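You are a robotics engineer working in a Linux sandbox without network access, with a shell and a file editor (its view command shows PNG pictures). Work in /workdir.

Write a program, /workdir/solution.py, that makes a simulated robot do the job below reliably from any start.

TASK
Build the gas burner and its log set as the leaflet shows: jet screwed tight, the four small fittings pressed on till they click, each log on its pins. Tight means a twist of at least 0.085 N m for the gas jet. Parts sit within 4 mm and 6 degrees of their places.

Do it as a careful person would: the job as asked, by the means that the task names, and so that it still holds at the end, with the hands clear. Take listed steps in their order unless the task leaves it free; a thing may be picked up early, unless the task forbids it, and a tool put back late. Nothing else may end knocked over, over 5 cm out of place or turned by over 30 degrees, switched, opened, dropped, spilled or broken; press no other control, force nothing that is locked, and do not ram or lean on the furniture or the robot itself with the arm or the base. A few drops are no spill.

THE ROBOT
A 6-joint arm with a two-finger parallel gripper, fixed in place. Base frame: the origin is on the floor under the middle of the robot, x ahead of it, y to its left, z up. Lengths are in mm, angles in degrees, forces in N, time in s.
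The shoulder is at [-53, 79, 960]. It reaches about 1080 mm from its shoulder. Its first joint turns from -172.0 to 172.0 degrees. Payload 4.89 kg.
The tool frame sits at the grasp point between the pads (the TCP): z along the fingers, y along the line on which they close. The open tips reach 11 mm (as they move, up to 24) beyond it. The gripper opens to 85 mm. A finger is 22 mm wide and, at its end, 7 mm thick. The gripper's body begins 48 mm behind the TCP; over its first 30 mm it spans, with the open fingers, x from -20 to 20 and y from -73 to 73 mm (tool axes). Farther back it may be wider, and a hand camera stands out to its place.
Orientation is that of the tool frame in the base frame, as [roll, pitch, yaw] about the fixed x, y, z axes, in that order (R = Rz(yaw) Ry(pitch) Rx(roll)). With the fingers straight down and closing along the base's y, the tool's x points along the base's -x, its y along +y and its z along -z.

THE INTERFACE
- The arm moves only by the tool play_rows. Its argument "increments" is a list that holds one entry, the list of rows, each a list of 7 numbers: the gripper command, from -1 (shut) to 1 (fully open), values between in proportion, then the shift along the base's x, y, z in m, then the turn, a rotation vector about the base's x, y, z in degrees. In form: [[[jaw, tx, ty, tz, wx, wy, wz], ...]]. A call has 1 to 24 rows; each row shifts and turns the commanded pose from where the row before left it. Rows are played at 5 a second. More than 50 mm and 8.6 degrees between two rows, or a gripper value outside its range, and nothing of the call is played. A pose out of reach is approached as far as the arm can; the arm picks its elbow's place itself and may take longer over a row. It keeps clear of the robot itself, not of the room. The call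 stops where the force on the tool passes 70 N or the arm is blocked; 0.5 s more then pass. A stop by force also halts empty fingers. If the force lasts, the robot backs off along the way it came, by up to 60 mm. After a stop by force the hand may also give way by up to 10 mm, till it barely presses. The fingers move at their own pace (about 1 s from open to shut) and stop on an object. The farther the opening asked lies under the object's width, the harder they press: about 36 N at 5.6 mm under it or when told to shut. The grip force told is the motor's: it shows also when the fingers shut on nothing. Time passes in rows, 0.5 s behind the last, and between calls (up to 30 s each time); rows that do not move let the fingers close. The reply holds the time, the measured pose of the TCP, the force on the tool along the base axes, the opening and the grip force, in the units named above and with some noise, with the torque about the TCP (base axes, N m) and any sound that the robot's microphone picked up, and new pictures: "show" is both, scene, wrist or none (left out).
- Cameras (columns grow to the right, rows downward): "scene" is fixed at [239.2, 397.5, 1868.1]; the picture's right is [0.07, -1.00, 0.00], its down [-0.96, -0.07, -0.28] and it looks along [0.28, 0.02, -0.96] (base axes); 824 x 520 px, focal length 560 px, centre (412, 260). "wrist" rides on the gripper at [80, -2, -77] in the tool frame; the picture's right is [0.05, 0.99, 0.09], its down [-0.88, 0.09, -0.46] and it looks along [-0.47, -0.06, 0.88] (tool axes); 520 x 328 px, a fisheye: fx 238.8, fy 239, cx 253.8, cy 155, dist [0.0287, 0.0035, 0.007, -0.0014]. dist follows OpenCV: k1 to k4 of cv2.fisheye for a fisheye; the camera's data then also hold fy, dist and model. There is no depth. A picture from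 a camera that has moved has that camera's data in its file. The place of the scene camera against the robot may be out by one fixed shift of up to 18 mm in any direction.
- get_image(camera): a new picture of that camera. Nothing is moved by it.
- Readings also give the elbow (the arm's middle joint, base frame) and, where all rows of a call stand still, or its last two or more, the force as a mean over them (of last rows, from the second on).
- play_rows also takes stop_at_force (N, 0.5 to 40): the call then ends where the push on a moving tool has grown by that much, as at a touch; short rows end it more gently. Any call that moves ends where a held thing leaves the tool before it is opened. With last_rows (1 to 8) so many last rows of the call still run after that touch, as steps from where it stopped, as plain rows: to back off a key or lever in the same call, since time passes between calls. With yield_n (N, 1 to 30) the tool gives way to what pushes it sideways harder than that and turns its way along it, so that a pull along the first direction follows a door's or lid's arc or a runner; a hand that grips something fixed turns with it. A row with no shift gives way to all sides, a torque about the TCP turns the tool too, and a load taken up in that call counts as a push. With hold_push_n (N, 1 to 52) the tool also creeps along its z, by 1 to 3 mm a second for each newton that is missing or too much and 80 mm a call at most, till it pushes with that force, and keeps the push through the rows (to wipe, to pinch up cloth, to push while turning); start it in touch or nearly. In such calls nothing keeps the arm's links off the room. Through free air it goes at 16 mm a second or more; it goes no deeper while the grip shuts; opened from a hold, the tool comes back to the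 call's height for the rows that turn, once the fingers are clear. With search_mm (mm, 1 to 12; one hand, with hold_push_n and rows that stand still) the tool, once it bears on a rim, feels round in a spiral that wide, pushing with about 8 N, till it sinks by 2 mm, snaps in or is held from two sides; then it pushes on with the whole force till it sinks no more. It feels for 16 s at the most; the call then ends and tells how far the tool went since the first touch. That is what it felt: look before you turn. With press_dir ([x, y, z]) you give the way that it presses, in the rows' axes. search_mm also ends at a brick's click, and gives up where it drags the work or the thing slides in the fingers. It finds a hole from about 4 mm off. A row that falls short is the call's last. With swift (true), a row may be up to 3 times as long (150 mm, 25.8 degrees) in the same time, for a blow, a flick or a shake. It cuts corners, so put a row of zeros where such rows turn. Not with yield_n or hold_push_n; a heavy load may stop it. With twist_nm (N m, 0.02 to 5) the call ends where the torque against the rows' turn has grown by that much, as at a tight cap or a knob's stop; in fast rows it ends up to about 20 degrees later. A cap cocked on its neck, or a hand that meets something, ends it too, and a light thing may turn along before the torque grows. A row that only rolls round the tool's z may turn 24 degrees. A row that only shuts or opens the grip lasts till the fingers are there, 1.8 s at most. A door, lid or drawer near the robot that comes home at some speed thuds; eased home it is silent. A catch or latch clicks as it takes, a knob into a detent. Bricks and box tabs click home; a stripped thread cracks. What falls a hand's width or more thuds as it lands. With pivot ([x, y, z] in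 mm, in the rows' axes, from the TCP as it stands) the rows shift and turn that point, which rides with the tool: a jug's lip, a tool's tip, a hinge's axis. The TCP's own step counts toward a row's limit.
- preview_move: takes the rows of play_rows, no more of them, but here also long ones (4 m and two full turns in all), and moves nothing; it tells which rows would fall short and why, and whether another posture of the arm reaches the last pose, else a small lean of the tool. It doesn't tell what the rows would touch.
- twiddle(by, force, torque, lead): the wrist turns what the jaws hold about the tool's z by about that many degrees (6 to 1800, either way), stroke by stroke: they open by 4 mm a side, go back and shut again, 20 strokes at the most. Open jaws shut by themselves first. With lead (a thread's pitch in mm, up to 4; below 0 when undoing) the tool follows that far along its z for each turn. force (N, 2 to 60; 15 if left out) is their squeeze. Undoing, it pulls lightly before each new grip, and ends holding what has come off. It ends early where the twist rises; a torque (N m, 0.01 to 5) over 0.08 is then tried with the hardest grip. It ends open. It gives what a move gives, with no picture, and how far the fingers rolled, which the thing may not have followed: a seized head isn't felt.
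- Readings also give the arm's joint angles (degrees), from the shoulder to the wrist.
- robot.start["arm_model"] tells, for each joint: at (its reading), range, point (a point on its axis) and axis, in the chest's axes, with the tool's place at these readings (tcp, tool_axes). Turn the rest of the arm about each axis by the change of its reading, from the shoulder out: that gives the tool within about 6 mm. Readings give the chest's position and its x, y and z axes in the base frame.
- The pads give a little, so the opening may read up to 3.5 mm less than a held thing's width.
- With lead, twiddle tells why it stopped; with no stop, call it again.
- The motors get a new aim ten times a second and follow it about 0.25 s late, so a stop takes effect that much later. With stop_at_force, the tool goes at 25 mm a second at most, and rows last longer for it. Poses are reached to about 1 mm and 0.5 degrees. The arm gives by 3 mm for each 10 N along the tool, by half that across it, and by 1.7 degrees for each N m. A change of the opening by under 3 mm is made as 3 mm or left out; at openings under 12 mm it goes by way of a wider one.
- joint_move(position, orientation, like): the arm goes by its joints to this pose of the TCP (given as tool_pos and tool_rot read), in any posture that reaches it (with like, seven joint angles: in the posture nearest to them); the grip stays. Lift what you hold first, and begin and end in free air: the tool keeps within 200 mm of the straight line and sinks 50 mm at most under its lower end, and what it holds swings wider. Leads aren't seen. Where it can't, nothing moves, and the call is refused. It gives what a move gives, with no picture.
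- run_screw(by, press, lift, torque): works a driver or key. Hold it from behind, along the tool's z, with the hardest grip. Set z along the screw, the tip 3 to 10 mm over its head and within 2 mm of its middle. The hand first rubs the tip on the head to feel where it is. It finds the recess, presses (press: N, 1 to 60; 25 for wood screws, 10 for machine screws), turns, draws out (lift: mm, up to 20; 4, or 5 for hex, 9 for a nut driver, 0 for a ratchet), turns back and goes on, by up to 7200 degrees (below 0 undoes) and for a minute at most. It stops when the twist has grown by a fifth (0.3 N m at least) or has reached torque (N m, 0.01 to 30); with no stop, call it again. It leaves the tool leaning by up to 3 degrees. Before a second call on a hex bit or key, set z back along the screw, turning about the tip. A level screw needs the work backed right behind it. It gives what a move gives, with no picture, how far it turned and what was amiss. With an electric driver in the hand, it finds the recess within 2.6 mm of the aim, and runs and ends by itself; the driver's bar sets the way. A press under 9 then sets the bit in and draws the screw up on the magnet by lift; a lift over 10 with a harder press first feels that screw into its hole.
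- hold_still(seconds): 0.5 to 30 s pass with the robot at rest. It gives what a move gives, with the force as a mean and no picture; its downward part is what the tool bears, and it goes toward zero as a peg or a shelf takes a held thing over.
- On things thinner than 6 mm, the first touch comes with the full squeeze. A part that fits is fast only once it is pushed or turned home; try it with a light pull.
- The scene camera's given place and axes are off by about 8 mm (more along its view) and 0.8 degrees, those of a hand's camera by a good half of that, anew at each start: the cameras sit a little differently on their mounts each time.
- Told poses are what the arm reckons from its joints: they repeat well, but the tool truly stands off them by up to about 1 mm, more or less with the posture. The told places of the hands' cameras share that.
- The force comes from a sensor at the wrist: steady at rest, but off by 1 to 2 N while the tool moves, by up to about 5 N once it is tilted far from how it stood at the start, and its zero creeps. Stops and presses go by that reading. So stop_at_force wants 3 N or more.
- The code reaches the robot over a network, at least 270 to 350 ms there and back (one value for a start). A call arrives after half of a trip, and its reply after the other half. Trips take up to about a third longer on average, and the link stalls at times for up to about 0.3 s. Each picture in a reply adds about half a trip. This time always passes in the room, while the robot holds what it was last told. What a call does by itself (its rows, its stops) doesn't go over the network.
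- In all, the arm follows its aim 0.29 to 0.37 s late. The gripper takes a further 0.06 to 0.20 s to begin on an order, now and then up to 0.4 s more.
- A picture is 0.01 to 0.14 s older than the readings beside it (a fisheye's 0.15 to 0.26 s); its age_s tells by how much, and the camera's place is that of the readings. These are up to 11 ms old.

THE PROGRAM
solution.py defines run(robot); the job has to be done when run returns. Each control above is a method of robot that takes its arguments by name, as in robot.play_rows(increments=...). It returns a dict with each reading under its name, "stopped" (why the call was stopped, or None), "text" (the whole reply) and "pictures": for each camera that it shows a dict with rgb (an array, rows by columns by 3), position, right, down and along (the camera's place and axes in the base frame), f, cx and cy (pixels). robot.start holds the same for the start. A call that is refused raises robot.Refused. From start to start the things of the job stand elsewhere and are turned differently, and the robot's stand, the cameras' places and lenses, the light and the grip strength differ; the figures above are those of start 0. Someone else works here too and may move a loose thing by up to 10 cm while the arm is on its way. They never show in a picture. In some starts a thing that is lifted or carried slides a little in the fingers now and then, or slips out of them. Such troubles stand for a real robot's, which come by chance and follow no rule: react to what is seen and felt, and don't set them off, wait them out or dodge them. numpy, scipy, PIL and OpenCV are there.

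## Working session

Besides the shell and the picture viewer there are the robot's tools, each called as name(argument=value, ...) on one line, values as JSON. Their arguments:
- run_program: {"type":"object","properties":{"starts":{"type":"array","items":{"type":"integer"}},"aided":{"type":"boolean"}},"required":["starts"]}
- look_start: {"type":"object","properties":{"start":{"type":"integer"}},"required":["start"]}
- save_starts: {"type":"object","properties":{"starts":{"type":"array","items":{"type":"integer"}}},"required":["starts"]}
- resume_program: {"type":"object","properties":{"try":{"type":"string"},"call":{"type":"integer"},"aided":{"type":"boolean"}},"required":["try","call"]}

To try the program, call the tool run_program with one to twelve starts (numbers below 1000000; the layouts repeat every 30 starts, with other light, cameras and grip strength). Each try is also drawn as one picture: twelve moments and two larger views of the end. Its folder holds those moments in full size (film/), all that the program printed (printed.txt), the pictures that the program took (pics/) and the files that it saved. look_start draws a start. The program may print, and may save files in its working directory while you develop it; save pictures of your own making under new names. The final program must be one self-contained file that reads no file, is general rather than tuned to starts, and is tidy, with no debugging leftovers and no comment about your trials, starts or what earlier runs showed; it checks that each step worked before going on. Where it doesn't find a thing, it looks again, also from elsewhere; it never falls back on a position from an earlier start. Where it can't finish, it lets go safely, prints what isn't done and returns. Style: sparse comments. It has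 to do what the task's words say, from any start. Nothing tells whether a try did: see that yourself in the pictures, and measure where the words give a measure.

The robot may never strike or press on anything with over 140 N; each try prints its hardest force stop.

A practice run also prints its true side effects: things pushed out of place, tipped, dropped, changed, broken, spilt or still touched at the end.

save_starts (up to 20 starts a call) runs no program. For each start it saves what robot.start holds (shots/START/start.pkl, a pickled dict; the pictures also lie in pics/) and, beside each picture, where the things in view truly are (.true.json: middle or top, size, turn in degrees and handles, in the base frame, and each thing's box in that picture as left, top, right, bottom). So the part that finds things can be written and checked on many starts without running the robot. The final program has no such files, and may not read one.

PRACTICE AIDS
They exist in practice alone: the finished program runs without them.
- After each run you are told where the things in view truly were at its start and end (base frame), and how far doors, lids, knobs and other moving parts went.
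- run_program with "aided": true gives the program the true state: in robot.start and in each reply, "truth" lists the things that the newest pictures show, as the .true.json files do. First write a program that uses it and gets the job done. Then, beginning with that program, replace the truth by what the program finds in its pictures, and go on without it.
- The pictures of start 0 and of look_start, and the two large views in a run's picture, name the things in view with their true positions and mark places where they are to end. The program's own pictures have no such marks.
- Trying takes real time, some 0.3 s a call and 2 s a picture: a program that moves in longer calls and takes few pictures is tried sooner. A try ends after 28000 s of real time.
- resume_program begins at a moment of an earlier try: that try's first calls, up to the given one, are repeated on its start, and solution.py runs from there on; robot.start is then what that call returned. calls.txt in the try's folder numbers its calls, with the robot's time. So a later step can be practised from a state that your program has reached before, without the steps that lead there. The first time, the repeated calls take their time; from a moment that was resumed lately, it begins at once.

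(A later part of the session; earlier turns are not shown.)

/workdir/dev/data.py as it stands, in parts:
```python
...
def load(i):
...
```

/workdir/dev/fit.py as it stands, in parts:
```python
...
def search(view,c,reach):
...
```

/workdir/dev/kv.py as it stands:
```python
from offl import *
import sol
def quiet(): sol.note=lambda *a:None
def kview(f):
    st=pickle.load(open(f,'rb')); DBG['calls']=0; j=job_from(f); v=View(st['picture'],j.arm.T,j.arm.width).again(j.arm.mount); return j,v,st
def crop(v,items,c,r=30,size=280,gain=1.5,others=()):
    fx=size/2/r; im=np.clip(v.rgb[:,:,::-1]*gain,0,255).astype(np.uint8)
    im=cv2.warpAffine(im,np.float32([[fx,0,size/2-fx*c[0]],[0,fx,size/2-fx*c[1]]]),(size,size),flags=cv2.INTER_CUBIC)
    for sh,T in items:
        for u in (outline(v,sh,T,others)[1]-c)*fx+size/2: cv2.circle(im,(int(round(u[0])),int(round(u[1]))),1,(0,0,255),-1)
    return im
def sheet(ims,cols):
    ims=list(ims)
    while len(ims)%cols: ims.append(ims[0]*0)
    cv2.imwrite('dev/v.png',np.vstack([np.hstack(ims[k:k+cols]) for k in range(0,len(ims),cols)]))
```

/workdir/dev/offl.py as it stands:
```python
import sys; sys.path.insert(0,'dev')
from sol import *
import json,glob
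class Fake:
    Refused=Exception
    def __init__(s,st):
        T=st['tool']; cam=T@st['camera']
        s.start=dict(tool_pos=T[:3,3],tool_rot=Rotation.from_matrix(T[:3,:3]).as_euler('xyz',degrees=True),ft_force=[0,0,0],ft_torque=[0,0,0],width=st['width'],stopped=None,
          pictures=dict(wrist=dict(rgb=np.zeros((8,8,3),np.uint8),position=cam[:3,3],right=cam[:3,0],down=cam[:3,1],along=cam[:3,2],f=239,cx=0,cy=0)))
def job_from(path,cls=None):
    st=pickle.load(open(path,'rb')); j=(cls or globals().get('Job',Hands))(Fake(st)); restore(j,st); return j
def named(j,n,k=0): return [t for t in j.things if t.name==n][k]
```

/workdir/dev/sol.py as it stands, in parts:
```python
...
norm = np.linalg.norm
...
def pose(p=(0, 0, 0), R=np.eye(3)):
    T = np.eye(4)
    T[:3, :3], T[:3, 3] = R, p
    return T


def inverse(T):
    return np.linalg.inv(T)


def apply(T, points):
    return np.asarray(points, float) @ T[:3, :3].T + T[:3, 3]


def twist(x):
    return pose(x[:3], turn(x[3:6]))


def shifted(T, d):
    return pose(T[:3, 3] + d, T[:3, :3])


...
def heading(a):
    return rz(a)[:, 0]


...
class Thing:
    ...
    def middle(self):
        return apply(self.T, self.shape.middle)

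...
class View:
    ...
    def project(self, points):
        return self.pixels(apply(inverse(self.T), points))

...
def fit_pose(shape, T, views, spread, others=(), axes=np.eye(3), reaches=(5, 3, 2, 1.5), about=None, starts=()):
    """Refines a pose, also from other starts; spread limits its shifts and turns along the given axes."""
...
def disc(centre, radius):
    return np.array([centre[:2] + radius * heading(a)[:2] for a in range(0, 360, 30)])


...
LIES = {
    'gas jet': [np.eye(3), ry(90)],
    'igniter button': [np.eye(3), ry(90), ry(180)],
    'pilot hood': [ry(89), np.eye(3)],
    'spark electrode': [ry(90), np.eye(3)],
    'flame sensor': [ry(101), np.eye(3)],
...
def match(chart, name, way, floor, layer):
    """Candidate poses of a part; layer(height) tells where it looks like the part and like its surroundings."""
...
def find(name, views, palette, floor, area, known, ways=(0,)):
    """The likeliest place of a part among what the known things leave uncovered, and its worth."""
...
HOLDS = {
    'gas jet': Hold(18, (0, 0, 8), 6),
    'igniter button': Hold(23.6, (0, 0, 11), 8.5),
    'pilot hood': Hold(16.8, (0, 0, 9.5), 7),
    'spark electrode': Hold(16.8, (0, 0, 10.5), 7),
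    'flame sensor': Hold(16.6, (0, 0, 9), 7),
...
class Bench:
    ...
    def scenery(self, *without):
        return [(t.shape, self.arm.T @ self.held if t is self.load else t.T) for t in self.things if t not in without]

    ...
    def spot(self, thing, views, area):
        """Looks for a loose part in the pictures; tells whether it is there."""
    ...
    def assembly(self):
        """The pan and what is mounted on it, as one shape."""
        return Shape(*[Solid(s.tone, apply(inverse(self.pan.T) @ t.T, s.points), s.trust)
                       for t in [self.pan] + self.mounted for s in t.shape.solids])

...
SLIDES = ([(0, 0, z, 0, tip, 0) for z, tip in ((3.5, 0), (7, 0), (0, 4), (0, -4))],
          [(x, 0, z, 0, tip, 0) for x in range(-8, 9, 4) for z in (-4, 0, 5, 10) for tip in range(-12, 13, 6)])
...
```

```bash
cd /workdir && cat > dev/t_btn.py <<'E'
from kv import *
quiet()
ims=[]
for f in sorted(glob.glob('runs/0[23]*_start*/k*_spot*.pkl')):
    import re
    m=re.search(r'spot(\d+)',f)
    if not m: continue
    st=pickle.load(open(f,'rb'))
    if st['things'][int(m.group(1))][0]!='igniter button': continue
    j,v,st=kview(f); t=j.things[int(m.group(1))]
    known=[x for x in j.things if x is not t and x.name!='wooden rest']
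    o=[]
    for way in range(3):
        fd,w=find(t.name,[v],j.palette,j.table.height,disc(t.middle(),40),known,(way,))
        o.append(round(float(w),2))
        if fd and w>0.5 and way!=1 and len(ims)<24: ims.append(crop(v,[(fd.shape,fd.T)],v.project(fd.middle()),32,200))
    print(f,o)
sheet(ims,6)
E
python3 dev/t_btn.py
```

```text
runs/031_start1/k0316_spot10.pkl [1.19, 0.67, 1.02]
runs/031_start11/k0293_spot10.pkl [1.39, 0.45, 1.4]
runs/031_start11/k0300_spot10.pkl [1.39, 0.49, 1.38]
runs/031_start4/k0291_spot10.pkl [1.14, 0.42, 1.15]
runs/031_start4/k0298_spot10.pkl [0.0, 0.0, 0.0]
runs/031_start4/k0302_spot10.pkl [0.0, 0.0, 0.0]
runs/031_start4/k0317_spot10.pkl [0.0, 0.0, 0.0]
runs/031_start4/k0322_spot10.pkl [0.0, 0.0, 0.0]
runs/031_start4/k0327_spot10.pkl [0.0, 0.0, 0.0]
runs/031_start4/k0342_spot10.pkl [0.0, 0.0, 0.0]
runs/031_start4/k0347_spot10.pkl [0.0, 0.0, 0.0]
runs/031_start4/k0352_spot10.pkl [0.0, 0.0, 0.0]
runs/031_start4/k0367_spot10.pkl [0.0, 0.0, 0.0]
runs/031_start4/k0372_spot10.pkl [0.0, 0.0, 0.0]
runs/031_start4/k0377_spot10.pkl [0.0, 0.0, 0.0]
runs/031_start4/k0392_spot10.pkl [0.0, 0.0, 0.0]
runs/031_start5/k0224_spot10.pkl [1.26, 0.66, 1.22]
runs/031_start6/k0311_spot10.pkl [1.15, 0.48, 1.01]
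runs/031_start7/k0227_spot10.pkl [1.38, 0.49, 1.29]
runs/031_start8/k0306_spot10.pkl [1.4, 0.57, 1.4]
runs/031_start8/k0314_spot10.pkl [1.24, 0.49, 1.23]
runs/031_start9/k0270_spot10.pkl [1.41, 0.58, 1.42]
runs/031_start9/k0280_spot10.pkl [1.35, 0.53, 1.35]
runs/031_start9/k0290_spot10.pkl [1.31, 0.45, 1.29]
```

View /workdir/dev/v.png

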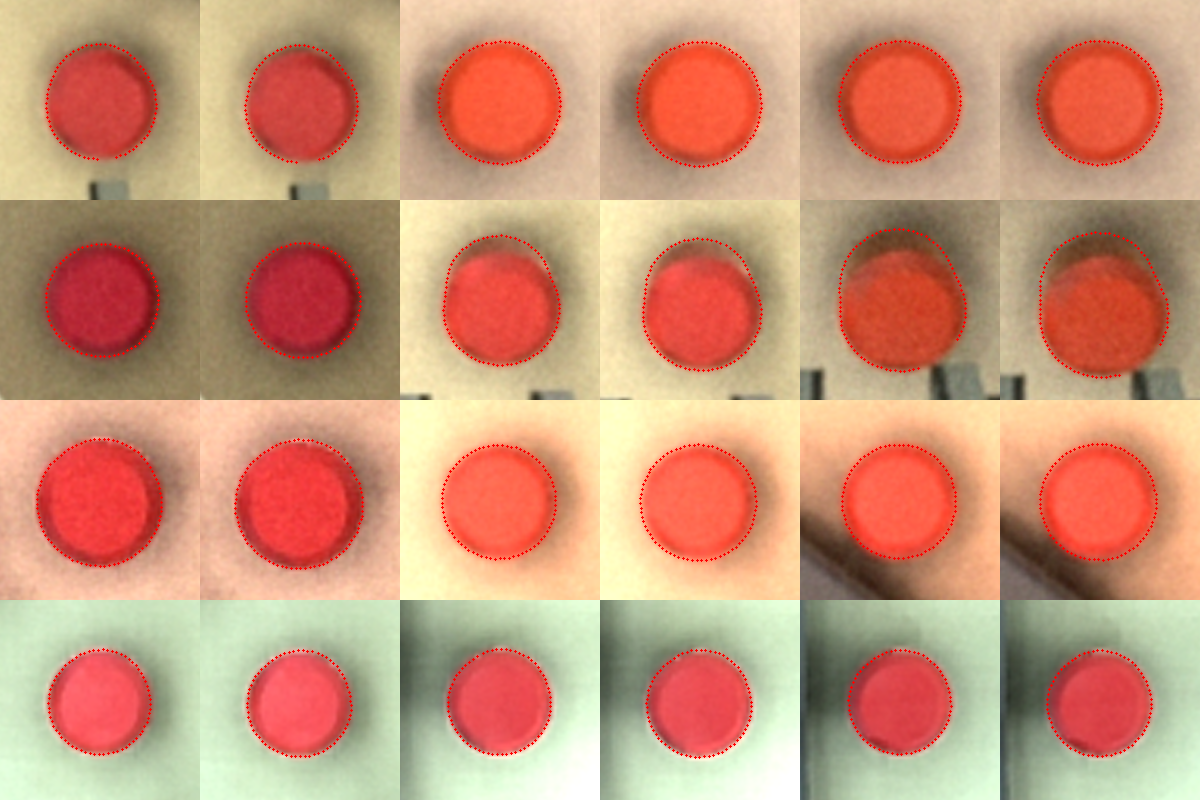

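```bash
cd /workdir && cat dev/data.py; ls shots | wc -l; ls shots | tr '\n' ' '; python3 - <<'E'
import json,glob,collections
c=collections.defaultdict(collections.Counter)
for f in glob.glob('/workdir/shots/*/pics/*scene*.true.json'):
    d=json.load(open(f))
    L=d if isinstance(d,list) else d.get('things',d)
    for t in L:
        if 'tilt' in t: c[t['name']][t['tilt']]+=1
for k,v in c.items(): print(k,dict(v))
E
```

```text
import sys; sys.path.insert(0,'dev')
from sol import *
import pickle,glob,os
def truth_things(truth):
    seen={}
    for t in truth:
        if 'centre' in t: seen[(t['name'],)+tuple(np.round(np.array(t['centre'])/8))]=t
    out=[]
    for t in seen.values():
        if any(o['name']==t['name'] and norm(np.array(o['centre'])-t['centre'])<5 for o in out): continue
        out.append(t)
    return out
def to_thing(t):
    n=t['name']; c=np.array(t['centre'],float)
    if n not in SHAPES: return None
    R=rz(t['yaw']+(90 if n in('grate bar','wooden rest') else 180 if n=='pilot hood' and t['tilt']>60 else 0))
    if t['tilt']>60: R=R@ry(t['tilt'])
    th=Thing(n,pose(c-R@SHAPES[n].middle,R)); th.truth=t
    return th
def load(i):
    d=pickle.load(open(glob.glob(f'runs/0??_start{i}/survey.pkl')[0],'rb'))
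    views=[View(*w) for w in d['wrist']]
    tr=truth_things(d['truth'])
    f=f'dev/cache/mount{i}.npy'
    things=[x for x in map(to_thing,tr) if x]
    if os.path.exists(f): mount=np.load(f)
    else:
        sol=[Solid(s.tone,apply(t.T,s.points)) for t in things if t.name in('burner pan','oak log','ash log','birch log','charred log','grate bar') for s in t.shape.solids]
        x,ag=fit_outline(lambda y,v:(v.told@twist(y),np.eye(4)),[4,4,4,.8,.8,.8],Shape(*sol),views,reaches=(7,5,4,3,2,1.5))
        mount=twist(x); os.makedirs('dev/cache',exist_ok=True); np.save(f,mount); print(i,x.round(2),round(ag,2))
    table=[t for t in tr if t['name']=='oak log'][0]['foot_top_z'][0]
    return dict(views=views,things=things,mount=mount,table=table,truth=tr,scene=d['scene'])
def calibrated(i):
    d=load(i)
    for v in d['views']: v.T=v.told@d['mount']
    return d
if __name__=='__main__':
    for i in range(30):
        d=load(i)
        names=[t['name'] for t in d['truth']]
        if len(names)!=16: print(i,len(names),[n for n in list(SHAPES)+['wooden rest'] if n not in names])
    print([t for t in d['truth'] if t['name'] in('leaflet','wooden rest')])
30
0 1 10 11 12 13 14 15 16 17 18 19 2 20 21 22 23 24 25 26 27 28 29 3 4 5 6 7 8 9 burner bar {0: 23, 2: 2, 1: 2, 7: 1, 6: 1}
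grate bar {0: 58}
oak log {0: 29}
ash log {0: 29}
birch log {0: 58}
charred log {0: 29}
gas jet {0: 29}
pilot hood {89: 29}
spark electrode {90: 29}
flame sensor {101: 28, 100: 1}
igniter button {0: 29}
burner pan {0: 17}
leaflet {0: 2}
wooden rest {0: 8}
```

```bash
cd /workdir && sed -n '16,150p' runs/031_start6/notes.txt | cut -c1-200
```

```text
[28 64s cpu23] snapshot 
[30 86s cpu23] spot gas jet 1.18 off [-0.7  0.3  0.8] yaw -38.0 tilt 0
[30 86s cpu24] plan gas jet 0.07 [  43.  747.  760.    0.   90. -128.] [ 49. 609. 782.  -0.  90.  -3.]
[33 92s cpu24] last look 0.99 [-0.14 -0.3   0.  ] off [-0.8 -0.   0.8] yaw -38.0 tilt 0
[37 100s cpu24] gripped 18.10 [-0.4 -0.2  0.3] [0.43 0.44 0.68]
[38 102s cpu24] lifted 18.10 [-0.1 -0.5 -0.5] [ 0.08  0.   -0.03]
[41 109s cpu24] register [ 0.1   0.11 -0.08] [-0.    0.   -0.05] 0.85
[41 109s cpu24] measure 4 [-0.09 -0.11 -0.16] [ 0.    3.85 -0.02] 0.81 off [-0.5  0.4  0.5] yaw -158.0 tilt 1
[43 112s cpu24] aligned 1.07 [0.15 0.41 0.41] [-0.17 -0.13 -0.02]
[45 116s cpu24] snapshot 
[46 116s cpu24] register [ 0.24  0.18 -0.16] [-0.    0.    0.04] 0.79
[46 116s cpu25] measure 4 [ 0.04 -0.34 -0.12] [-0.    4.03  0.01] 0.91 off [-0.4 -0.3  0.4] yaw -159.0 tilt 4
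[47 118s cpu25] aligned 1.38 [0.55 0.17 0.14] [-0.07  0.05  0.02]
[47 118s cpu25] try 0 [0. 0. 0.]
[49 121s cpu25]    > play_rows stopped in row 5: TOUCH {} [0.3, 0.0, 0.2] 18.10
[49 121s cpu25] ease 9.03 [-0.1  0.3 -0.4] [-0.06 -0.03  0.  ]
[50 122s cpu25] ease 9.03 [-0.3  0.3  2.5] [-0.08 -0.04  0.  ]
[51 124s cpu25] ease 9.03 [-1.  -0.5  6.2] [-0.12 -0.02  0.  ]
[54 126s cpu25] register [-0.11  0.11 -0.05] [-0.   -0.    0.01] 0.78
[54 126s cpu25] measure 4 [-0.05  0.05 -0.18] [-0.    0.05 -0.01] 0.96 off [-0.5 -0.1  0.6] yaw -159.0 tilt 8
[57 131s cpu25] aligned 1.30 [-0.74 -0.47  0.18] [-0.11  0.08 -0.  ]
[57 131s cpu25] try 1 [-0.  0.  0.]
[60 136s cpu25]    > play_rows stopped in row 5: TOUCH {} [-0.2, 0.0, 0.3] 18.10
[60 136s cpu25] ease 9.06 [-0.1  0.3  0.1] [-0.07  0.01  0.02]
[61 137s cpu25] ease 9.07 [-0.5  0.   2.8] [-0.02 -0.02  0.02]
[62 139s cpu25] ease 9.07 [-1.1 -1.1  6.8] [-0.03  0.    0.02]
[64 141s cpu25] try 2 [ 0.13 -1.8   0.  ]
[67 146s cpu25]    > play_rows stopped in row 5: TOUCH {} [0.1, -0.4, 0.4] 18.10
[67 146s cpu25] ease 8.86 [ 0.3 -0.4 -0.3] [0.05 0.06 0.  ]
[68 147s cpu25] ease 8.87 [ 0.3 -0.6  2.3] [0.05 0.07 0.  ]
[69 149s cpu25] ease 8.87 [-0.4 -1.5  6.3] [0.05 0.07 0.  ]
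[72 151s cpu25] register [-0.09  0.09  0.05] [ 0.   -0.    0.02] 0.78
[72 151s cpu25] measure 4 [0.01 0.16 0.03] [ 0.01 -0.05 -0.02] 0.91 off [-0.5 -0.   0.3] yaw -159.0 tilt 8
[74 154s cpu25] aligned 2.32 [-0.26  0.56 -0.51] [-0.08  0.04 -0.  ]
[75 154s cpu25] register [ 0.07 -0.45 -0.01] [-0.    0.   -0.03] 0.77
[75 154s cpu25] measure 4 [ 0.02 -0.08  0.33] [ 0.   -3.97 -0.01] 0.96 off [-0.3  0.2  0.9] yaw -159.0 tilt 8
[76 157s cpu25] aligned 1.44 [-0.45 -0.41  0.32] [ 0.24  0.16 -0.08]
[76 157s cpu25] try 3 [1.13 1.4  0.  ]
[80 162s cpu25]    > play_rows stopped in row 5: TOUCH {} [0.0, 0.3, 0.8] 18.10
[80 162s cpu25] ease 8.52 [-0.1  0.7  1. ] [-0.13 -0.03  0.02]
[81 164s cpu25] ease 8.52 [-0.1  0.5  3.6] [-0.13  0.02  0.02]
[82 166s cpu25] ease 8.52 [-0.6 -0.1  7.6] [-0.2   0.05  0.02]
[85 168s cpu25] register [-0.28  0.04  0.39] [0.   0.   0.06] 0.76
[85 168s cpu25] measure 4 [0.02 0.11 0.09] [ 0.01  0.   -0.01] 0.92 off [-0.2  0.2 -0. ] yaw -159.0 tilt 4
[86 170s cpu25] aligned 2.54 [-0.28 -0.2  -0.06] [0.23 0.15 0.  ]
[87 170s cpu25] register [ 0.15  0.06 -0.48] [-0.   -0.   -0.04] 0.74
[87 170s cpu26] measure 4 [0.06 0.23 0.21] [-0.   -0.03  0.  ] 0.85 off [-0.9  0.2 -0.1] yaw -159.0 tilt 4
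[88 172s cpu26] aligned 0.77 [ 0.29 -0.12  0.1 ] [ 0.26  0.13 -0.  ]
[88 172s cpu26] try 4 [-1.78 -0.25  0.  ]
[92 178s cpu26]    > play_rows stopped in row 6: TOUCH {} [-0.5, -1.5, 0.3] 18.10
[92 178s cpu26] ease 5.20 [-0.4 -1.1  0.6] [-0.01 -0.05  0.01]
[93 180s cpu26] ease 5.80 [0.1 0.2 0.9] [-0.05 -0.01  0.  ]
[94 181s cpu26] ease 3.90 [-0.3  0.3  1.1] [-0.03 -0.04  0.01]
[96 246s cpu26]    > twiddle  {'fingers rolled': 1050.0, 'strokes': 7} [-0.1, 0.5, 0.3] 28.10
[97 268s cpu26]    > twiddle the twist at the wrist rose to the torque asked for {'fingers rolled': 29.0, 'strokes': 2} [-0.1, -0.2, 0.0] 28.10
[99 272s cpu26] twist 0.10
[100 273s cpu26] twist 0.12
[101 275s cpu26] twist 0.13
[102 276s cpu26] twist 0.06
[103 278s cpu26] twist 0.15
[104 280s cpu26] twist 0.13
[105 281s cpu26] twist 0.33
[109 287s cpu26] register [-0.21  0.01  0.01] [-0.    0.    0.15] 0.82
[109 287s cpu26] check gas jet [0.02 0.03 0.13] [-0.   -0.03  0.01] 0.97 off [-0.6  0.1  0.7] yaw -173.0 tilt 0
[109 287s cpu26] snapshot 
[116 305s cpu28] spot burner bar 0.93 off [-0.8  0.2  0.1] yaw 48.0 tilt 0
[116 305s cpu29] fetch burner bar 8 0.02 [ 56. 635. 769.   0.  90.   8.] [556.81 723.84 733.32]
[120 318s cpu29] last look 0.89 [0.07 0.51 0.  ] off [-0.8  0.7  0.1] yaw 48.0 tilt 0
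[123 325s cpu29] gripped 25.90 [ 0.  -0.8  1.3] [-0.13  0.01 -0.25]
[124 327s cpu29] lifted 25.90 [ 0.  -0.3 -2. ] [ 0.13 -0.08 -0.03]
[126 332s cpu29] measure 4 [-0.01 -0.34  0.27] [-0.04 -0.18 -0.1 ] 0.97 off [-0.7  0.5 -0.4] yaw 150.0 tilt 0
[129 339s cpu29] put -0.94 [ 0.3  0.  -1.1]
[138 362s cpu32] spot burner bar 1.04 off [-1.1  1.3 -1.2] yaw 150.0 tilt 1
[138 362s cpu32] plan burner bar 0.02 [ 50. 765. 761.   0.  91.  80.] [  36.  606.  799.   -0.   90. -106.]
[142 374s cpu32] last look 0.83 [0.29 0.07 0.  ] off [-0.8  1.4 -1.2] yaw 150.0 tilt 1
[144 379s cpu32] gripped 25.90 [ 0.3 -0.4 -0.1] [ 0.14 -0.2   0.17]
[145 381s cpu32] lifted 25.90 [ 0.7 -0.1 -2.2] [ 0.08  0.2  -0.01]
[148 390s cpu32] register [-0.18 -0.23  0.23] [ 0.    0.   -0.05] 0.87
[148 390s cpu32] measure 4 [-1.14 -0.2  -1.71] [-0.18 -0.79  0.21] 0.84 off [-0.7  0.5  1.1] yaw -39.0 tilt 1
[151 394s cpu32] aligned 1.45 [-0.38  0.45 -0.61] [ 0.17 -0.27 -0.04]
[153 398s cpu32] snapshot 
[154 398s cpu32] register [-0.05 -0.25 -0.01] [ 0.    0.   -0.03] 0.85
[154 398s cpu33] measure 4 [0.13 0.25 0.43] [-0.07  0.46 -0.09] 0.84 off [-1.3  0.2 -0.1] yaw -39.0 tilt 1
[157 402s cpu33] aligned 0.28 [ 0.47 -0.18 -0.78] [-0.18  0.05  0.07]
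[157 402s cpu33] try 0 [0. 0. 0.]
[160 408s cpu33]    > play_rows stopped in row 8: TOUCH {} [0.1, -0.1, -1.3] 25.90
[160 408s cpu33] ease 9.83 [-0.4  0.9  1. ] [-0.15 -0.06  0.  ]
[161 409s cpu33] ease 9.56 [-1.4  1.1  4.7] [-0.31 -0.27 -0.01]
[162 411s cpu33] ease 9.39 [0.7 0.2 6.4] [-0.26 -0.24  0.04]
[165 413s cpu33] register [-0.11  0.14 -0.12] [ 0.   -0.    0.03] 0.86
[165 413s cpu33] measure 4 [ 0.35 -0.04  0.85] [-0.1   1.61 -0.13] 0.83 off [-0.4 -0.1 -0.2] yaw -39.0 tilt 1
[167 417s cpu33] aligned 0.68 [-0.18 -0.37  0.51] [0.04 0.   0.08]
[167 417s cpu33] try 1 [-0.  0.  0.]
[169 422s cpu33]    > play_rows stopped in row 13: TOUCH {} [0.4, -0.4, -2.1] 25.90
[169 422s cpu33] ease 0.33 [0.4 0.4 0.9] [-0.06  0.04  0.02]
[174 430s cpu33] register [0.21 0.2  0.03] [ 0.   -0.    0.04] 0.90
[174 430s cpu33] check burner bar [ 0.21 -0.11 -0.07] [-0.26 -0.16  0.01] 0.94 off [-0.3  0.9  0.2] yaw -39.0 tilt 0
[174 430s cpu33] snapshot 
[176 435s cpu34] spot pilot hood 1.29 off [-0.4  0.6 -0.1] yaw 151.0 tilt 89
[176 435s cpu34] fetch pilot hood 8 0.06 [  19.  512.  760.    1.   91. -133.] [827.21  43.06 741.56]
[179 440s cpu34] last look 0.94 [ 0.01 -0.28 -0.  ] off [-0.4  0.3 -0.1] yaw 151.0 tilt 89
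[182 447s cpu34] gripped 16.60 [ 0.9 -0.8  0.4] [-0.31 -0.21 -0.24]
[183 448s cpu34] lifted 16.60 [ 0.7 -0.5 -0.6] [ 0.08  0.08 -0.01]
[186 456s cpu34] measure 4 [-0.02 -0.   -0.48] [ 0.    0.43 -0.05] 0.98 off [-0.7  0.2  0.8] yaw 5.0 tilt 89
[190 463s cpu34]    > play_rows stopped in row 6: TOUCH {} [0.6, -0.3, 0.4] 16.60
[190 463s cpu34] put 0.69 [ 0.6 -0.3  0.4]
[194 469s cpu35] spot pilot hood 1.17 off [ 0.5  1.1 -0.1] yaw 86.0 tilt 88
[194 469s cpu35] plan pilot hood 5.13 [ -8. 549. 762.  24.  86.  -9.] [ 67. 508. 775.  -2. 155. -88.]
[197 476s cpu35] last look 0.94 [-0.59  0.01 -0.  ] off [-0.1  1.1 -0.1] yaw 86.0 tilt 88
[199 481s cpu35] gripped 16.30 [ 0.9 -0.7  0.1] [ 0.06 -0.36 -0.38]
[200 483s cpu35] lifted 16.30 [ 1.5 -0.6 -0.7] [0.05 0.15 0.02]
[203 493s cpu35] register [ 0.03 -0.24 -0.41] [-0.   -0.    0.04] 0.85
[203 493s cpu35] measure 4 [0.46 0.05 0.43] [ 0.03 -0.46  0.18] 0.90 off [-0.4  0.6  0.8] yaw 174.0 tilt 1
[204 495s cpu35] aligned 6.12 [0.11 0.39 0.55] [ 0.07 -0.08 -0.02]
[205 495s cpu35] register [0.09 0.03 0.25] [ 0. -0.  0.] 0.80
[205 495s cpu36] measure 4 [ 0.17 -0.03 -0.07] [ 0.01 -0.27  0.03] 0.98 off [-0.2  0.7  0.7] yaw 174.0 tilt 1
[205 495s cpu36] aligned 0.70 [0.03 0.39 0.58] [0.2  0.16 0.  ]
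[207 499s cpu36] snapshot 
[208 499s cpu36] register [-0.25  0.06 -0.12] [-0.   -0.    0.03] 0.77
[208 499s cpu36] measure 4 [ 0.25  0.01 -0.5 ] [-0.    3.94  0.02] 1.00 off [-0.4  0.8  1.1] yaw 174.0 tilt 1
[210 502s cpu36] aligned 0.57 [-0.31 -0.4  -0.45] [ 0.28 -0.14 -0.05]
[210 502s cpu36] try 0 [0. 0. 0.]
[212 507s cpu36]    > play_rows stopped in row 10: TOUCH {} [3.0, -1.0, -0.7] 16.30
[212 507s cpu36] ease 2.95 [0.2 0.1 1.2] [0.03 0.07 0.02]
[213 508s cpu36] ease 2.89 [ 0.5 -0.3  3.7] [-0.03  0.07 -0.03]
[214 510s cpu36] ease 2.89 [-0.1 -1.4  9. ] [-0.09  0.   -0.06]
[223 529s cpu36]    > play_rows stopped in row 10: TOUCH {} [0.7, -0.4, 0.9] 0.00
[223 529s cpu36] touched [-0.28 -0.52  0.64] [ 0.7 -0.4  0.9]
[224 531s cpu36] pressing [0.02 0.38 0.34] [ 0.5 -0.4  6.5]
[225 532s cpu36] pressing [0.12 0.58 0.04] [ 0.7  0.2 13. ]
[226 534s cpu36]    > play_rows  {'heard': 'snap'} [1.0, -1.9, 18.3] 0.00
[226 534s cpu36] pressing [ 0.12  0.18 -0.66] [ 1.  -1.9 18.3]
[232 543s cpu36] register [-0.02 -0.05 -0.  ] [-0.   -0.   -0.08] 0.83
[232 543s cpu36] check pilot hood [-0.4   0.13  0.89] [-0.01 -0.03  0.  ] 0.97 off [-0.5  0.4  0. ] yaw 173.0 tilt 0
[232 543s cpu36] snapshot 
```

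```bash
cd /workdir && python3 - <<'E'
import glob,re,numpy as np
for f in sorted(glob.glob('runs/0[23][0189]_start*/notes.txt')):
    name=''
    for l in open(f):
        m=re.match(r'\[(\d+) \S+ \S+\] +(.*)',l)
        if not m: continue
        c,t=m.groups()
        if t.startswith('spot'): name=t.split()[1]
        if t.startswith('measure'):
            v=[np.array(x.split(),float) for x in re.findall(r'\[([^\]]*)\]',t)]
            if np.linalg.norm(v[0])>1.8 or np.linalg.norm(v[1])>2: print(f[5:-10],c,name,t[8:])
E
```

```text
029_start10 43 gas 100 [-7.97  0.25  9.03] [-0.12  5.68 -0.06] 0.39 off [-2.9  4.8 -9.9] yaw 179.0 tilt 0
029_start20 59 gas 4 [-0.17  0.23 -0.45] [ 0.   -3.95  0.04] 0.91 off [0.1 0.9 0.1] yaw 135.0 tilt 1
029_start20 146 pilot 4 [-0.38  0.24 -0.05] [ 0.02 -3.79  0.17] 1.00 off [0.2 0.3 0.2] yaw 151.0 tilt 0
031_start1 261 flame 4 [ 0.4  0.1 -1.4] [-0.05  4.14  0.15] 1.00 off [-0.2 -0.3  0.6] yaw 150.0 tilt 101
031_start4 179 spark 4 [ 0.26  0.47 -0.16] [-0.01 -4.   -0.19] 0.86 off [-0.3 -0.4  0.3] yaw -177.0 tilt 90
031_start5 43 gas 4 [-0.04 -0.06  0.13] [ 0.01 -3.9   0.01] 0.97 off [-0.3  0.1 -0.3] yaw -66.0 tilt 0
031_start5 364 birch 4 [0.81 0.04 2.68] [ 0.12  0.56 -0.04] 0.99 off [-1.  -0.3  1.3] yaw 168.0 tilt 0
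031_start6 41 gas 4 [-0.09 -0.11 -0.16] [ 0.    3.85 -0.02] 0.81 off [-0.5  0.4  0.5] yaw -158.0 tilt 1
031_start6 46 gas 4 [ 0.04 -0.34 -0.12] [-0.    4.03  0.01] 0.91 off [-0.4 -0.3  0.4] yaw -159.0 tilt 4
031_start6 75 gas 4 [ 0.02 -0.08  0.33] [ 0.   -3.97 -0.01] 0.96 off [-0.3  0.2  0.9] yaw -159.0 tilt 8
031_start6 148 burner 4 [-1.14 -0.2  -1.71] [-0.18 -0.79  0.21] 0.84 off [-0.7  0.5  1.1] yaw -39.0 tilt 1
031_start6 208 pilot 4 [ 0.25  0.01 -0.5 ] [-0.    3.94  0.02] 1.00 off [-0.4  0.8  1.1] yaw 174.0 tilt 1
031_start6 285 flame 4 [ 0.61  0.25 -0.08] [0.03 2.79 0.25] 1.00 off [-0.4 -1.1  0.8] yaw -60.0 tilt 2
031_start7 367 oak 100 [ 1.15  0.26 12.09] [  0.1  -14.24  -0.  ] 0.79 off [ 0.7  0.6 20.1] yaw 63.0 tilt 0
031_start9 242 flame 4 [ 0.19 -0.31 -0.05] [-0.18 -1.94 -0.68] 0.94 off [-1.  -0.5  1.8] yaw -123.0 tilt 3
031_start9 367 grate 4 [ 0.14 -0.19  5.18] [0.06 0.52 0.07] 0.91 off [-1.1 -0.4  1.8] yaw 41.0 tilt 0
031_start9 447 birch 4 [0.53 0.07 1.91] [0.17 0.32 0.09] 0.99 off [-1.2 -0.   1.2] yaw 156.0 tilt 0
```

```bash
cd /workdir && cat > dev/t_meas.py <<'E'
from kv import *
quiet()
rows=[]
for f in sorted(glob.glob('runs/031_start*/k*_measure.pkl')):
    st=pickle.load(open(f,'rb'))
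    n=st['things'][st['load']][0]
    j,v,st=kview(f); tool=j.arm.T; t=j.load
    o=[]
    frame=pose(apply(tool,(0,0,16)),tool[:3,:3])
    for s in [np.zeros(6),*SLIDES[0]]:
        T0=frame@twist(np.array(s,float))@inverse(frame)@tool@j.held
        T,a=fit_pose(t.shape,T0,[v],(0.5,0.6,1,0.7,1,1),j.scenery(t),tool[:3,:3],(5,4,3,2,1.5),apply(tool,(0,0,16)))
        o.append(a)
    o=np.array(o)
    if o[1:].max()>o[0]+0.04 or o[0]<0.7: print(f[9:],n,o.round(2))
E
python3 dev/t_meas.py
```

```text
start1/k0261_measure.pkl flame sensor [0.95 0.99 0.81 1.   0.95]
start1/k0375_measure.pkl grate bar [0.67 0.65 0.41 0.64 0.47]
start1/k0399_measure.pkl grate bar [0.67 0.68 0.61 0.58 0.7 ]
start1/k0427_measure.pkl ash log [0.64 0.62 0.49 0.64 0.56]
start11/k0047_measure.pkl gas jet [0.78 0.52 0.39 0.83 0.8 ]
start11/k0164_measure.pkl pilot hood [0.92 0.78 0.23 0.98 0.97]
start11/k0354_measure.pkl grate bar [0.68 0.53 0.47 0.63 0.67]
start11/k0356_measure.pkl grate bar [0.65 0.58 0.43 0.59 0.66]
start11/k0358_measure.pkl grate bar [0.6  0.49 0.25 0.51 0.52]
start11/k0379_measure.pkl grate bar [0.67 0.62 0.43 0.64 0.67]
start11/k0420_measure.pkl oak log [0.73 0.64 0.48 0.78 0.64]
start4/k0042_measure.pkl gas jet [0.8  0.74 0.34 0.74 0.85]
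start4/k0179_measure.pkl spark electrode [0.69 0.65 0.17 0.55 0.86]
start5/k0043_measure.pkl gas jet [0.88 0.73 0.48 0.83 0.97]
start5/k0273_measure.pkl grate bar [0.67 0.67 0.58 0.69 0.64]
start6/k0041_measure.pkl gas jet [0.76 0.73 0.33 0.81 0.8 ]
start6/k0046_measure.pkl gas jet [0.76 0.5  0.44 0.91 0.93]
start6/k0075_measure.pkl gas jet [0.87 0.84 0.52 0.79 0.96]
start6/k0148_measure.pkl burner bar [0.78 0.82 0.76 0.81 0.84]
start6/k0208_measure.pkl pilot hood [0.91 0.21 0.1  1.   0.91]
start6/k0245_measure.pkl spark electrode [0.93 0.97 0.23 0.76 0.75]
start6/k0285_measure.pkl flame sensor [0.89 0.83 0.6  1.   0.68]
start6/k0363_measure.pkl grate bar [0.55 0.53 0.27 0.5  0.46]
start6/k0383_measure.pkl grate bar [0.68 0.71 0.64 0.65 0.72]
start6/k0386_measure.pkl grate bar [0.62 0.6  0.45 0.59 0.63]
start6/k0412_measure.pkl ash log [0.57 0.58 0.43 0.59 0.51]
start6/k0415_measure.pkl ash log [0.64 0.53 0.51 0.59 0.61]
start7/k0280_measure.pkl grate bar [0.77 0.78 0.5  0.76 0.82]
start7/k0367_measure.pkl oak log [0.13 0.17 0.14 0.2  0.19]
start7/k0414_measure.pkl birch log [0.94 0.81 0.51 1.   0.86]
start8/k0369_measure.pkl grate bar [0.59 0.5  0.37 0.52 0.57]
start8/k0395_measure.pkl grate bar [0.63 0.55 0.38 0.56 0.62]
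start8/k0417_measure.pkl ash log [0.63 0.58 0.51 0.57 0.57]
start8/k0420_measure.pkl ash log [0.59 0.57 0.45 0.58 0.57]
start9/k0367_measure.pkl grate bar [0.86 0.91 0.94 0.86 0.83]
```

```bash
cd /workdir && cat > dev/t_chk.py <<'E'
from kv import *
import re
quiet()
ims=[]
for f in sorted(glob.glob('runs/031_start*/k*_check*.pkl')):
    i=int(re.search(r'check(\d+)',f).group(1))
    j,v,st=kview(f); t=j.things[i]
    T,a=fit_pose(t.shape,t.T,[v],(2,2,2,1,1,1),j.scenery(t))
    if a<0.62 and t.name in('flame sensor','spark electrode','grate bar') and len(ims)<15:
        print(f,t.name,round(a,2)); ims.append(crop(v,[(t.shape,T)],v.project(t.middle()),24 if t.name in LIES else 100,240,2,j.scenery(t)))
sheet(ims,5)
E
python3 dev/t_chk.py
```

```text
runs/031_start1/k0314_check11.pkl flame sensor 0.61
runs/031_start1/k0382_check6.pkl grate bar 0.55
runs/031_start1/k0407_check5.pkl grate bar 0.6
runs/031_start4/k0231_check13.pkl spark electrode 0.62
runs/031_start4/k0289_check11.pkl flame sensor 0.6
runs/031_start5/k0164_check13.pkl spark electrode 0.62
runs/031_start5/k0222_check11.pkl flame sensor 0.6
runs/031_start5/k0280_check6.pkl grate bar 0.59
runs/031_start6/k0309_check11.pkl flame sensor 0.51
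runs/031_start6/k0370_check6.pkl grate bar 0.5
runs/031_start6/k0399_check5.pkl grate bar 0.47
runs/031_start8/k0230_check13.pkl spark electrode 0.51
runs/031_start8/k0304_check11.pkl flame sensor 0.3
runs/031_start8/k0376_check5.pkl grate bar 0.4
runs/031_start8/k0402_check6.pkl grate bar 0.43
```

View /workdir/dev/v.png

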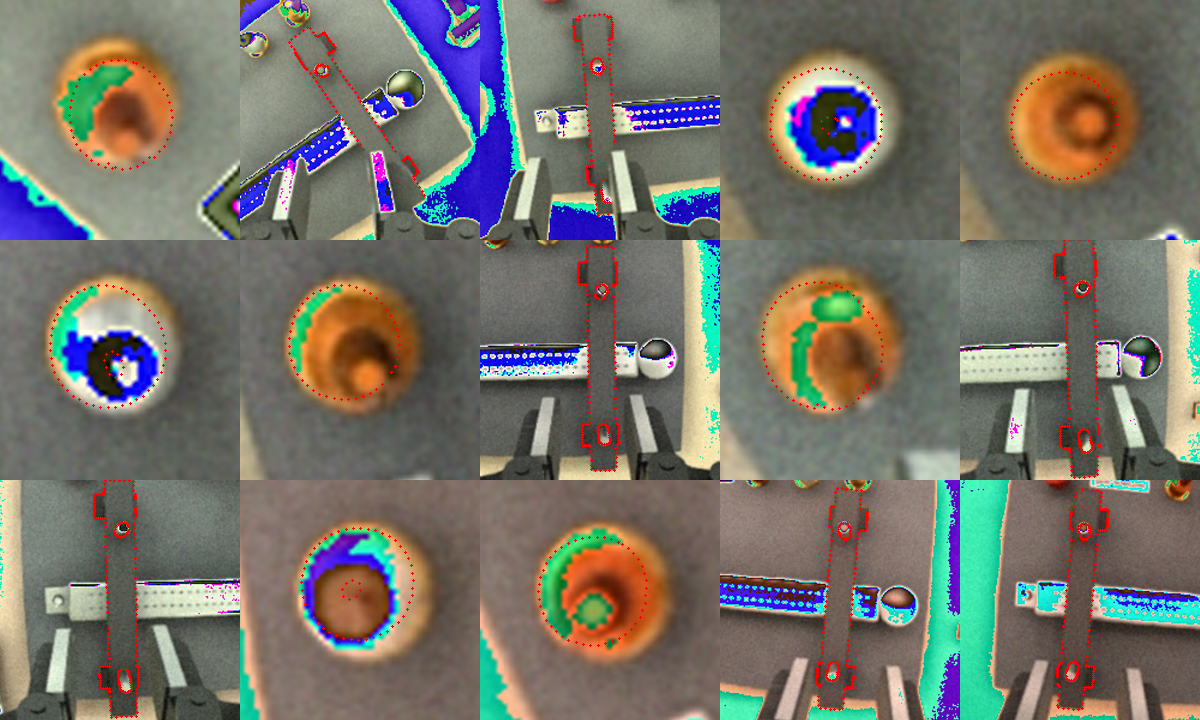

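```bash
cd /workdir && sed -i 's/v.rgb\[:,:,::-1\]\*gain/v.rgb[:,:,::-1]*float(gain)/' dev/kv.py && cat > dev/t_wrong.py <<'E'
from kv import *
import re,collections
quiet()
R=collections.defaultdict(list)
for f in sorted(glob.glob('runs/031_start*/k*_spot*.pkl')):
    i=int(re.search(r'spot(\d+)',f).group(1))
    j,v,st=kview(f); t=j.things[i]
    if t.name=='burner bar': continue
    known=[x for x in j.things if x is not t and x.name!='wooden rest']
    w=lambda n: find(n,[v],j.palette,j.table.height,disc(t.middle(),40),known,range(len(LIES.get(n,[0]))))[1]
    own=w(t.name)
    if own<0.45: continue
    for n in HOLDS:
        if (n in LIES)==(t.name in LIES) and n!='burner bar': R[t.name,n].append(own if n==t.name else w(n))
for k,v in R.items():
    if max(v)>0.2: print(k,len(v),np.round([min(v),np.median(v),max(v)],2))
E
cat > dev/t_reg.py <<'E'
from kv import *
quiet()
rng=np.random.default_rng(0); A=[];B=[];C=[]
for f in sorted(glob.glob('runs/031_start*/k*_measure.pkl'))[::3]:
    j,v,st=kview(f)
    if norm(j.arm.T[:2,3]-j.pan.T[:2,3])>150: continue
    others=j.scenery(j.pan,*j.mounted); sh=j.assembly()
    for L,d in((A,0),(B,rng.uniform(15,100)),(C,7)):
        T0=shifted(j.pan.T,d*heading(rng.uniform(0,360)))
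        L.append(fit_pose(sh,T0,[v],(2,2,0.6,0.02,0.02,0.6),others,reaches=(4,3,2,1.5))[1])
for L in A,B,C: print(len(L),np.percentile(L,[0,5,50,95,100]).round(2))
E
(python3 dev/t_wrong.py > /tmp/a.txt &  python3 dev/t_reg.py; wait); cat /tmp/a.txt
```

```text
77 [0.63 0.73 0.84 0.9  0.96]
77 [0.   0.03 0.11 0.31 0.44]
77 [0.16 0.2  0.36 0.88 0.9 ]
('gas jet', 'gas jet') 9 [1.13 1.31 1.42]
('gas jet', 'igniter button') 9 [0.06 0.1  0.45]
('gas jet', 'pilot hood') 9 [0.42 0.62 0.88]
('gas jet', 'spark electrode') 9 [0.16 0.22 0.29]
('gas jet', 'flame sensor') 9 [0.22 0.34 0.45]
('pilot hood', 'gas jet') 15 [0.46 0.59 0.72]
('pilot hood', 'pilot hood') 15 [0.88 1.18 1.39]
('pilot hood', 'spark electrode') 15 [0.15 0.2  0.28]
('pilot hood', 'flame sensor') 15 [0.21 0.35 0.81]
('spark electrode', 'gas jet') 10 [0.12 0.19 0.23]
('spark electrode', 'pilot hood') 10 [0.16 0.19 0.22]
('spark electrode', 'spark electrode') 10 [0.96 1.08 1.18]
('spark electrode', 'flame sensor') 10 [0.16 0.19 0.24]
('flame sensor', 'gas jet') 14 [0.17 0.26 0.39]
('flame sensor', 'igniter button') 14 [0.08 0.14 0.28]
('flame sensor', 'pilot hood') 14 [0.2  0.26 0.39]
('flame sensor', 'spark electrode') 14 [0.17 0.22 0.26]
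('flame sensor', 'flame sensor') 14 [1.01 1.19 1.32]
('igniter button', 'gas jet') 12 [0.12 0.16 0.33]
('igniter button', 'igniter button') 12 [1.15 1.33 1.42]
('igniter button', 'spark electrode') 12 [0.09 0.12 0.21]
('grate bar', 'grate bar') 15 [0.89 1.1  1.23]
('grate bar', 'charred log') 15 [0.16 0.21 0.45]
('ash log', 'grate bar') 9 [0.08 0.12 0.22]
('ash log', 'ash log') 9 [0.58 0.75 0.89]
('ash log', 'birch log') 9 [0.05 0.14 0.27]
('ash log', 'charred log') 9 [0.13 0.19 0.27]
('oak log', 'oak log') 8 [0.81 0.88 1.07]
('birch log', 'birch log') 16 [0.52 0.98 1.15]
('birch log', 'charred log') 16 [0.   0.24 0.3 ]
('charred log', 'grate bar') 8 [0.16 0.18 0.23]
('charred log', 'birch log') 8 [0.22 0.24 0.25]
('charred log', 'charred log') 8 [1.08 1.28 1.32]
```

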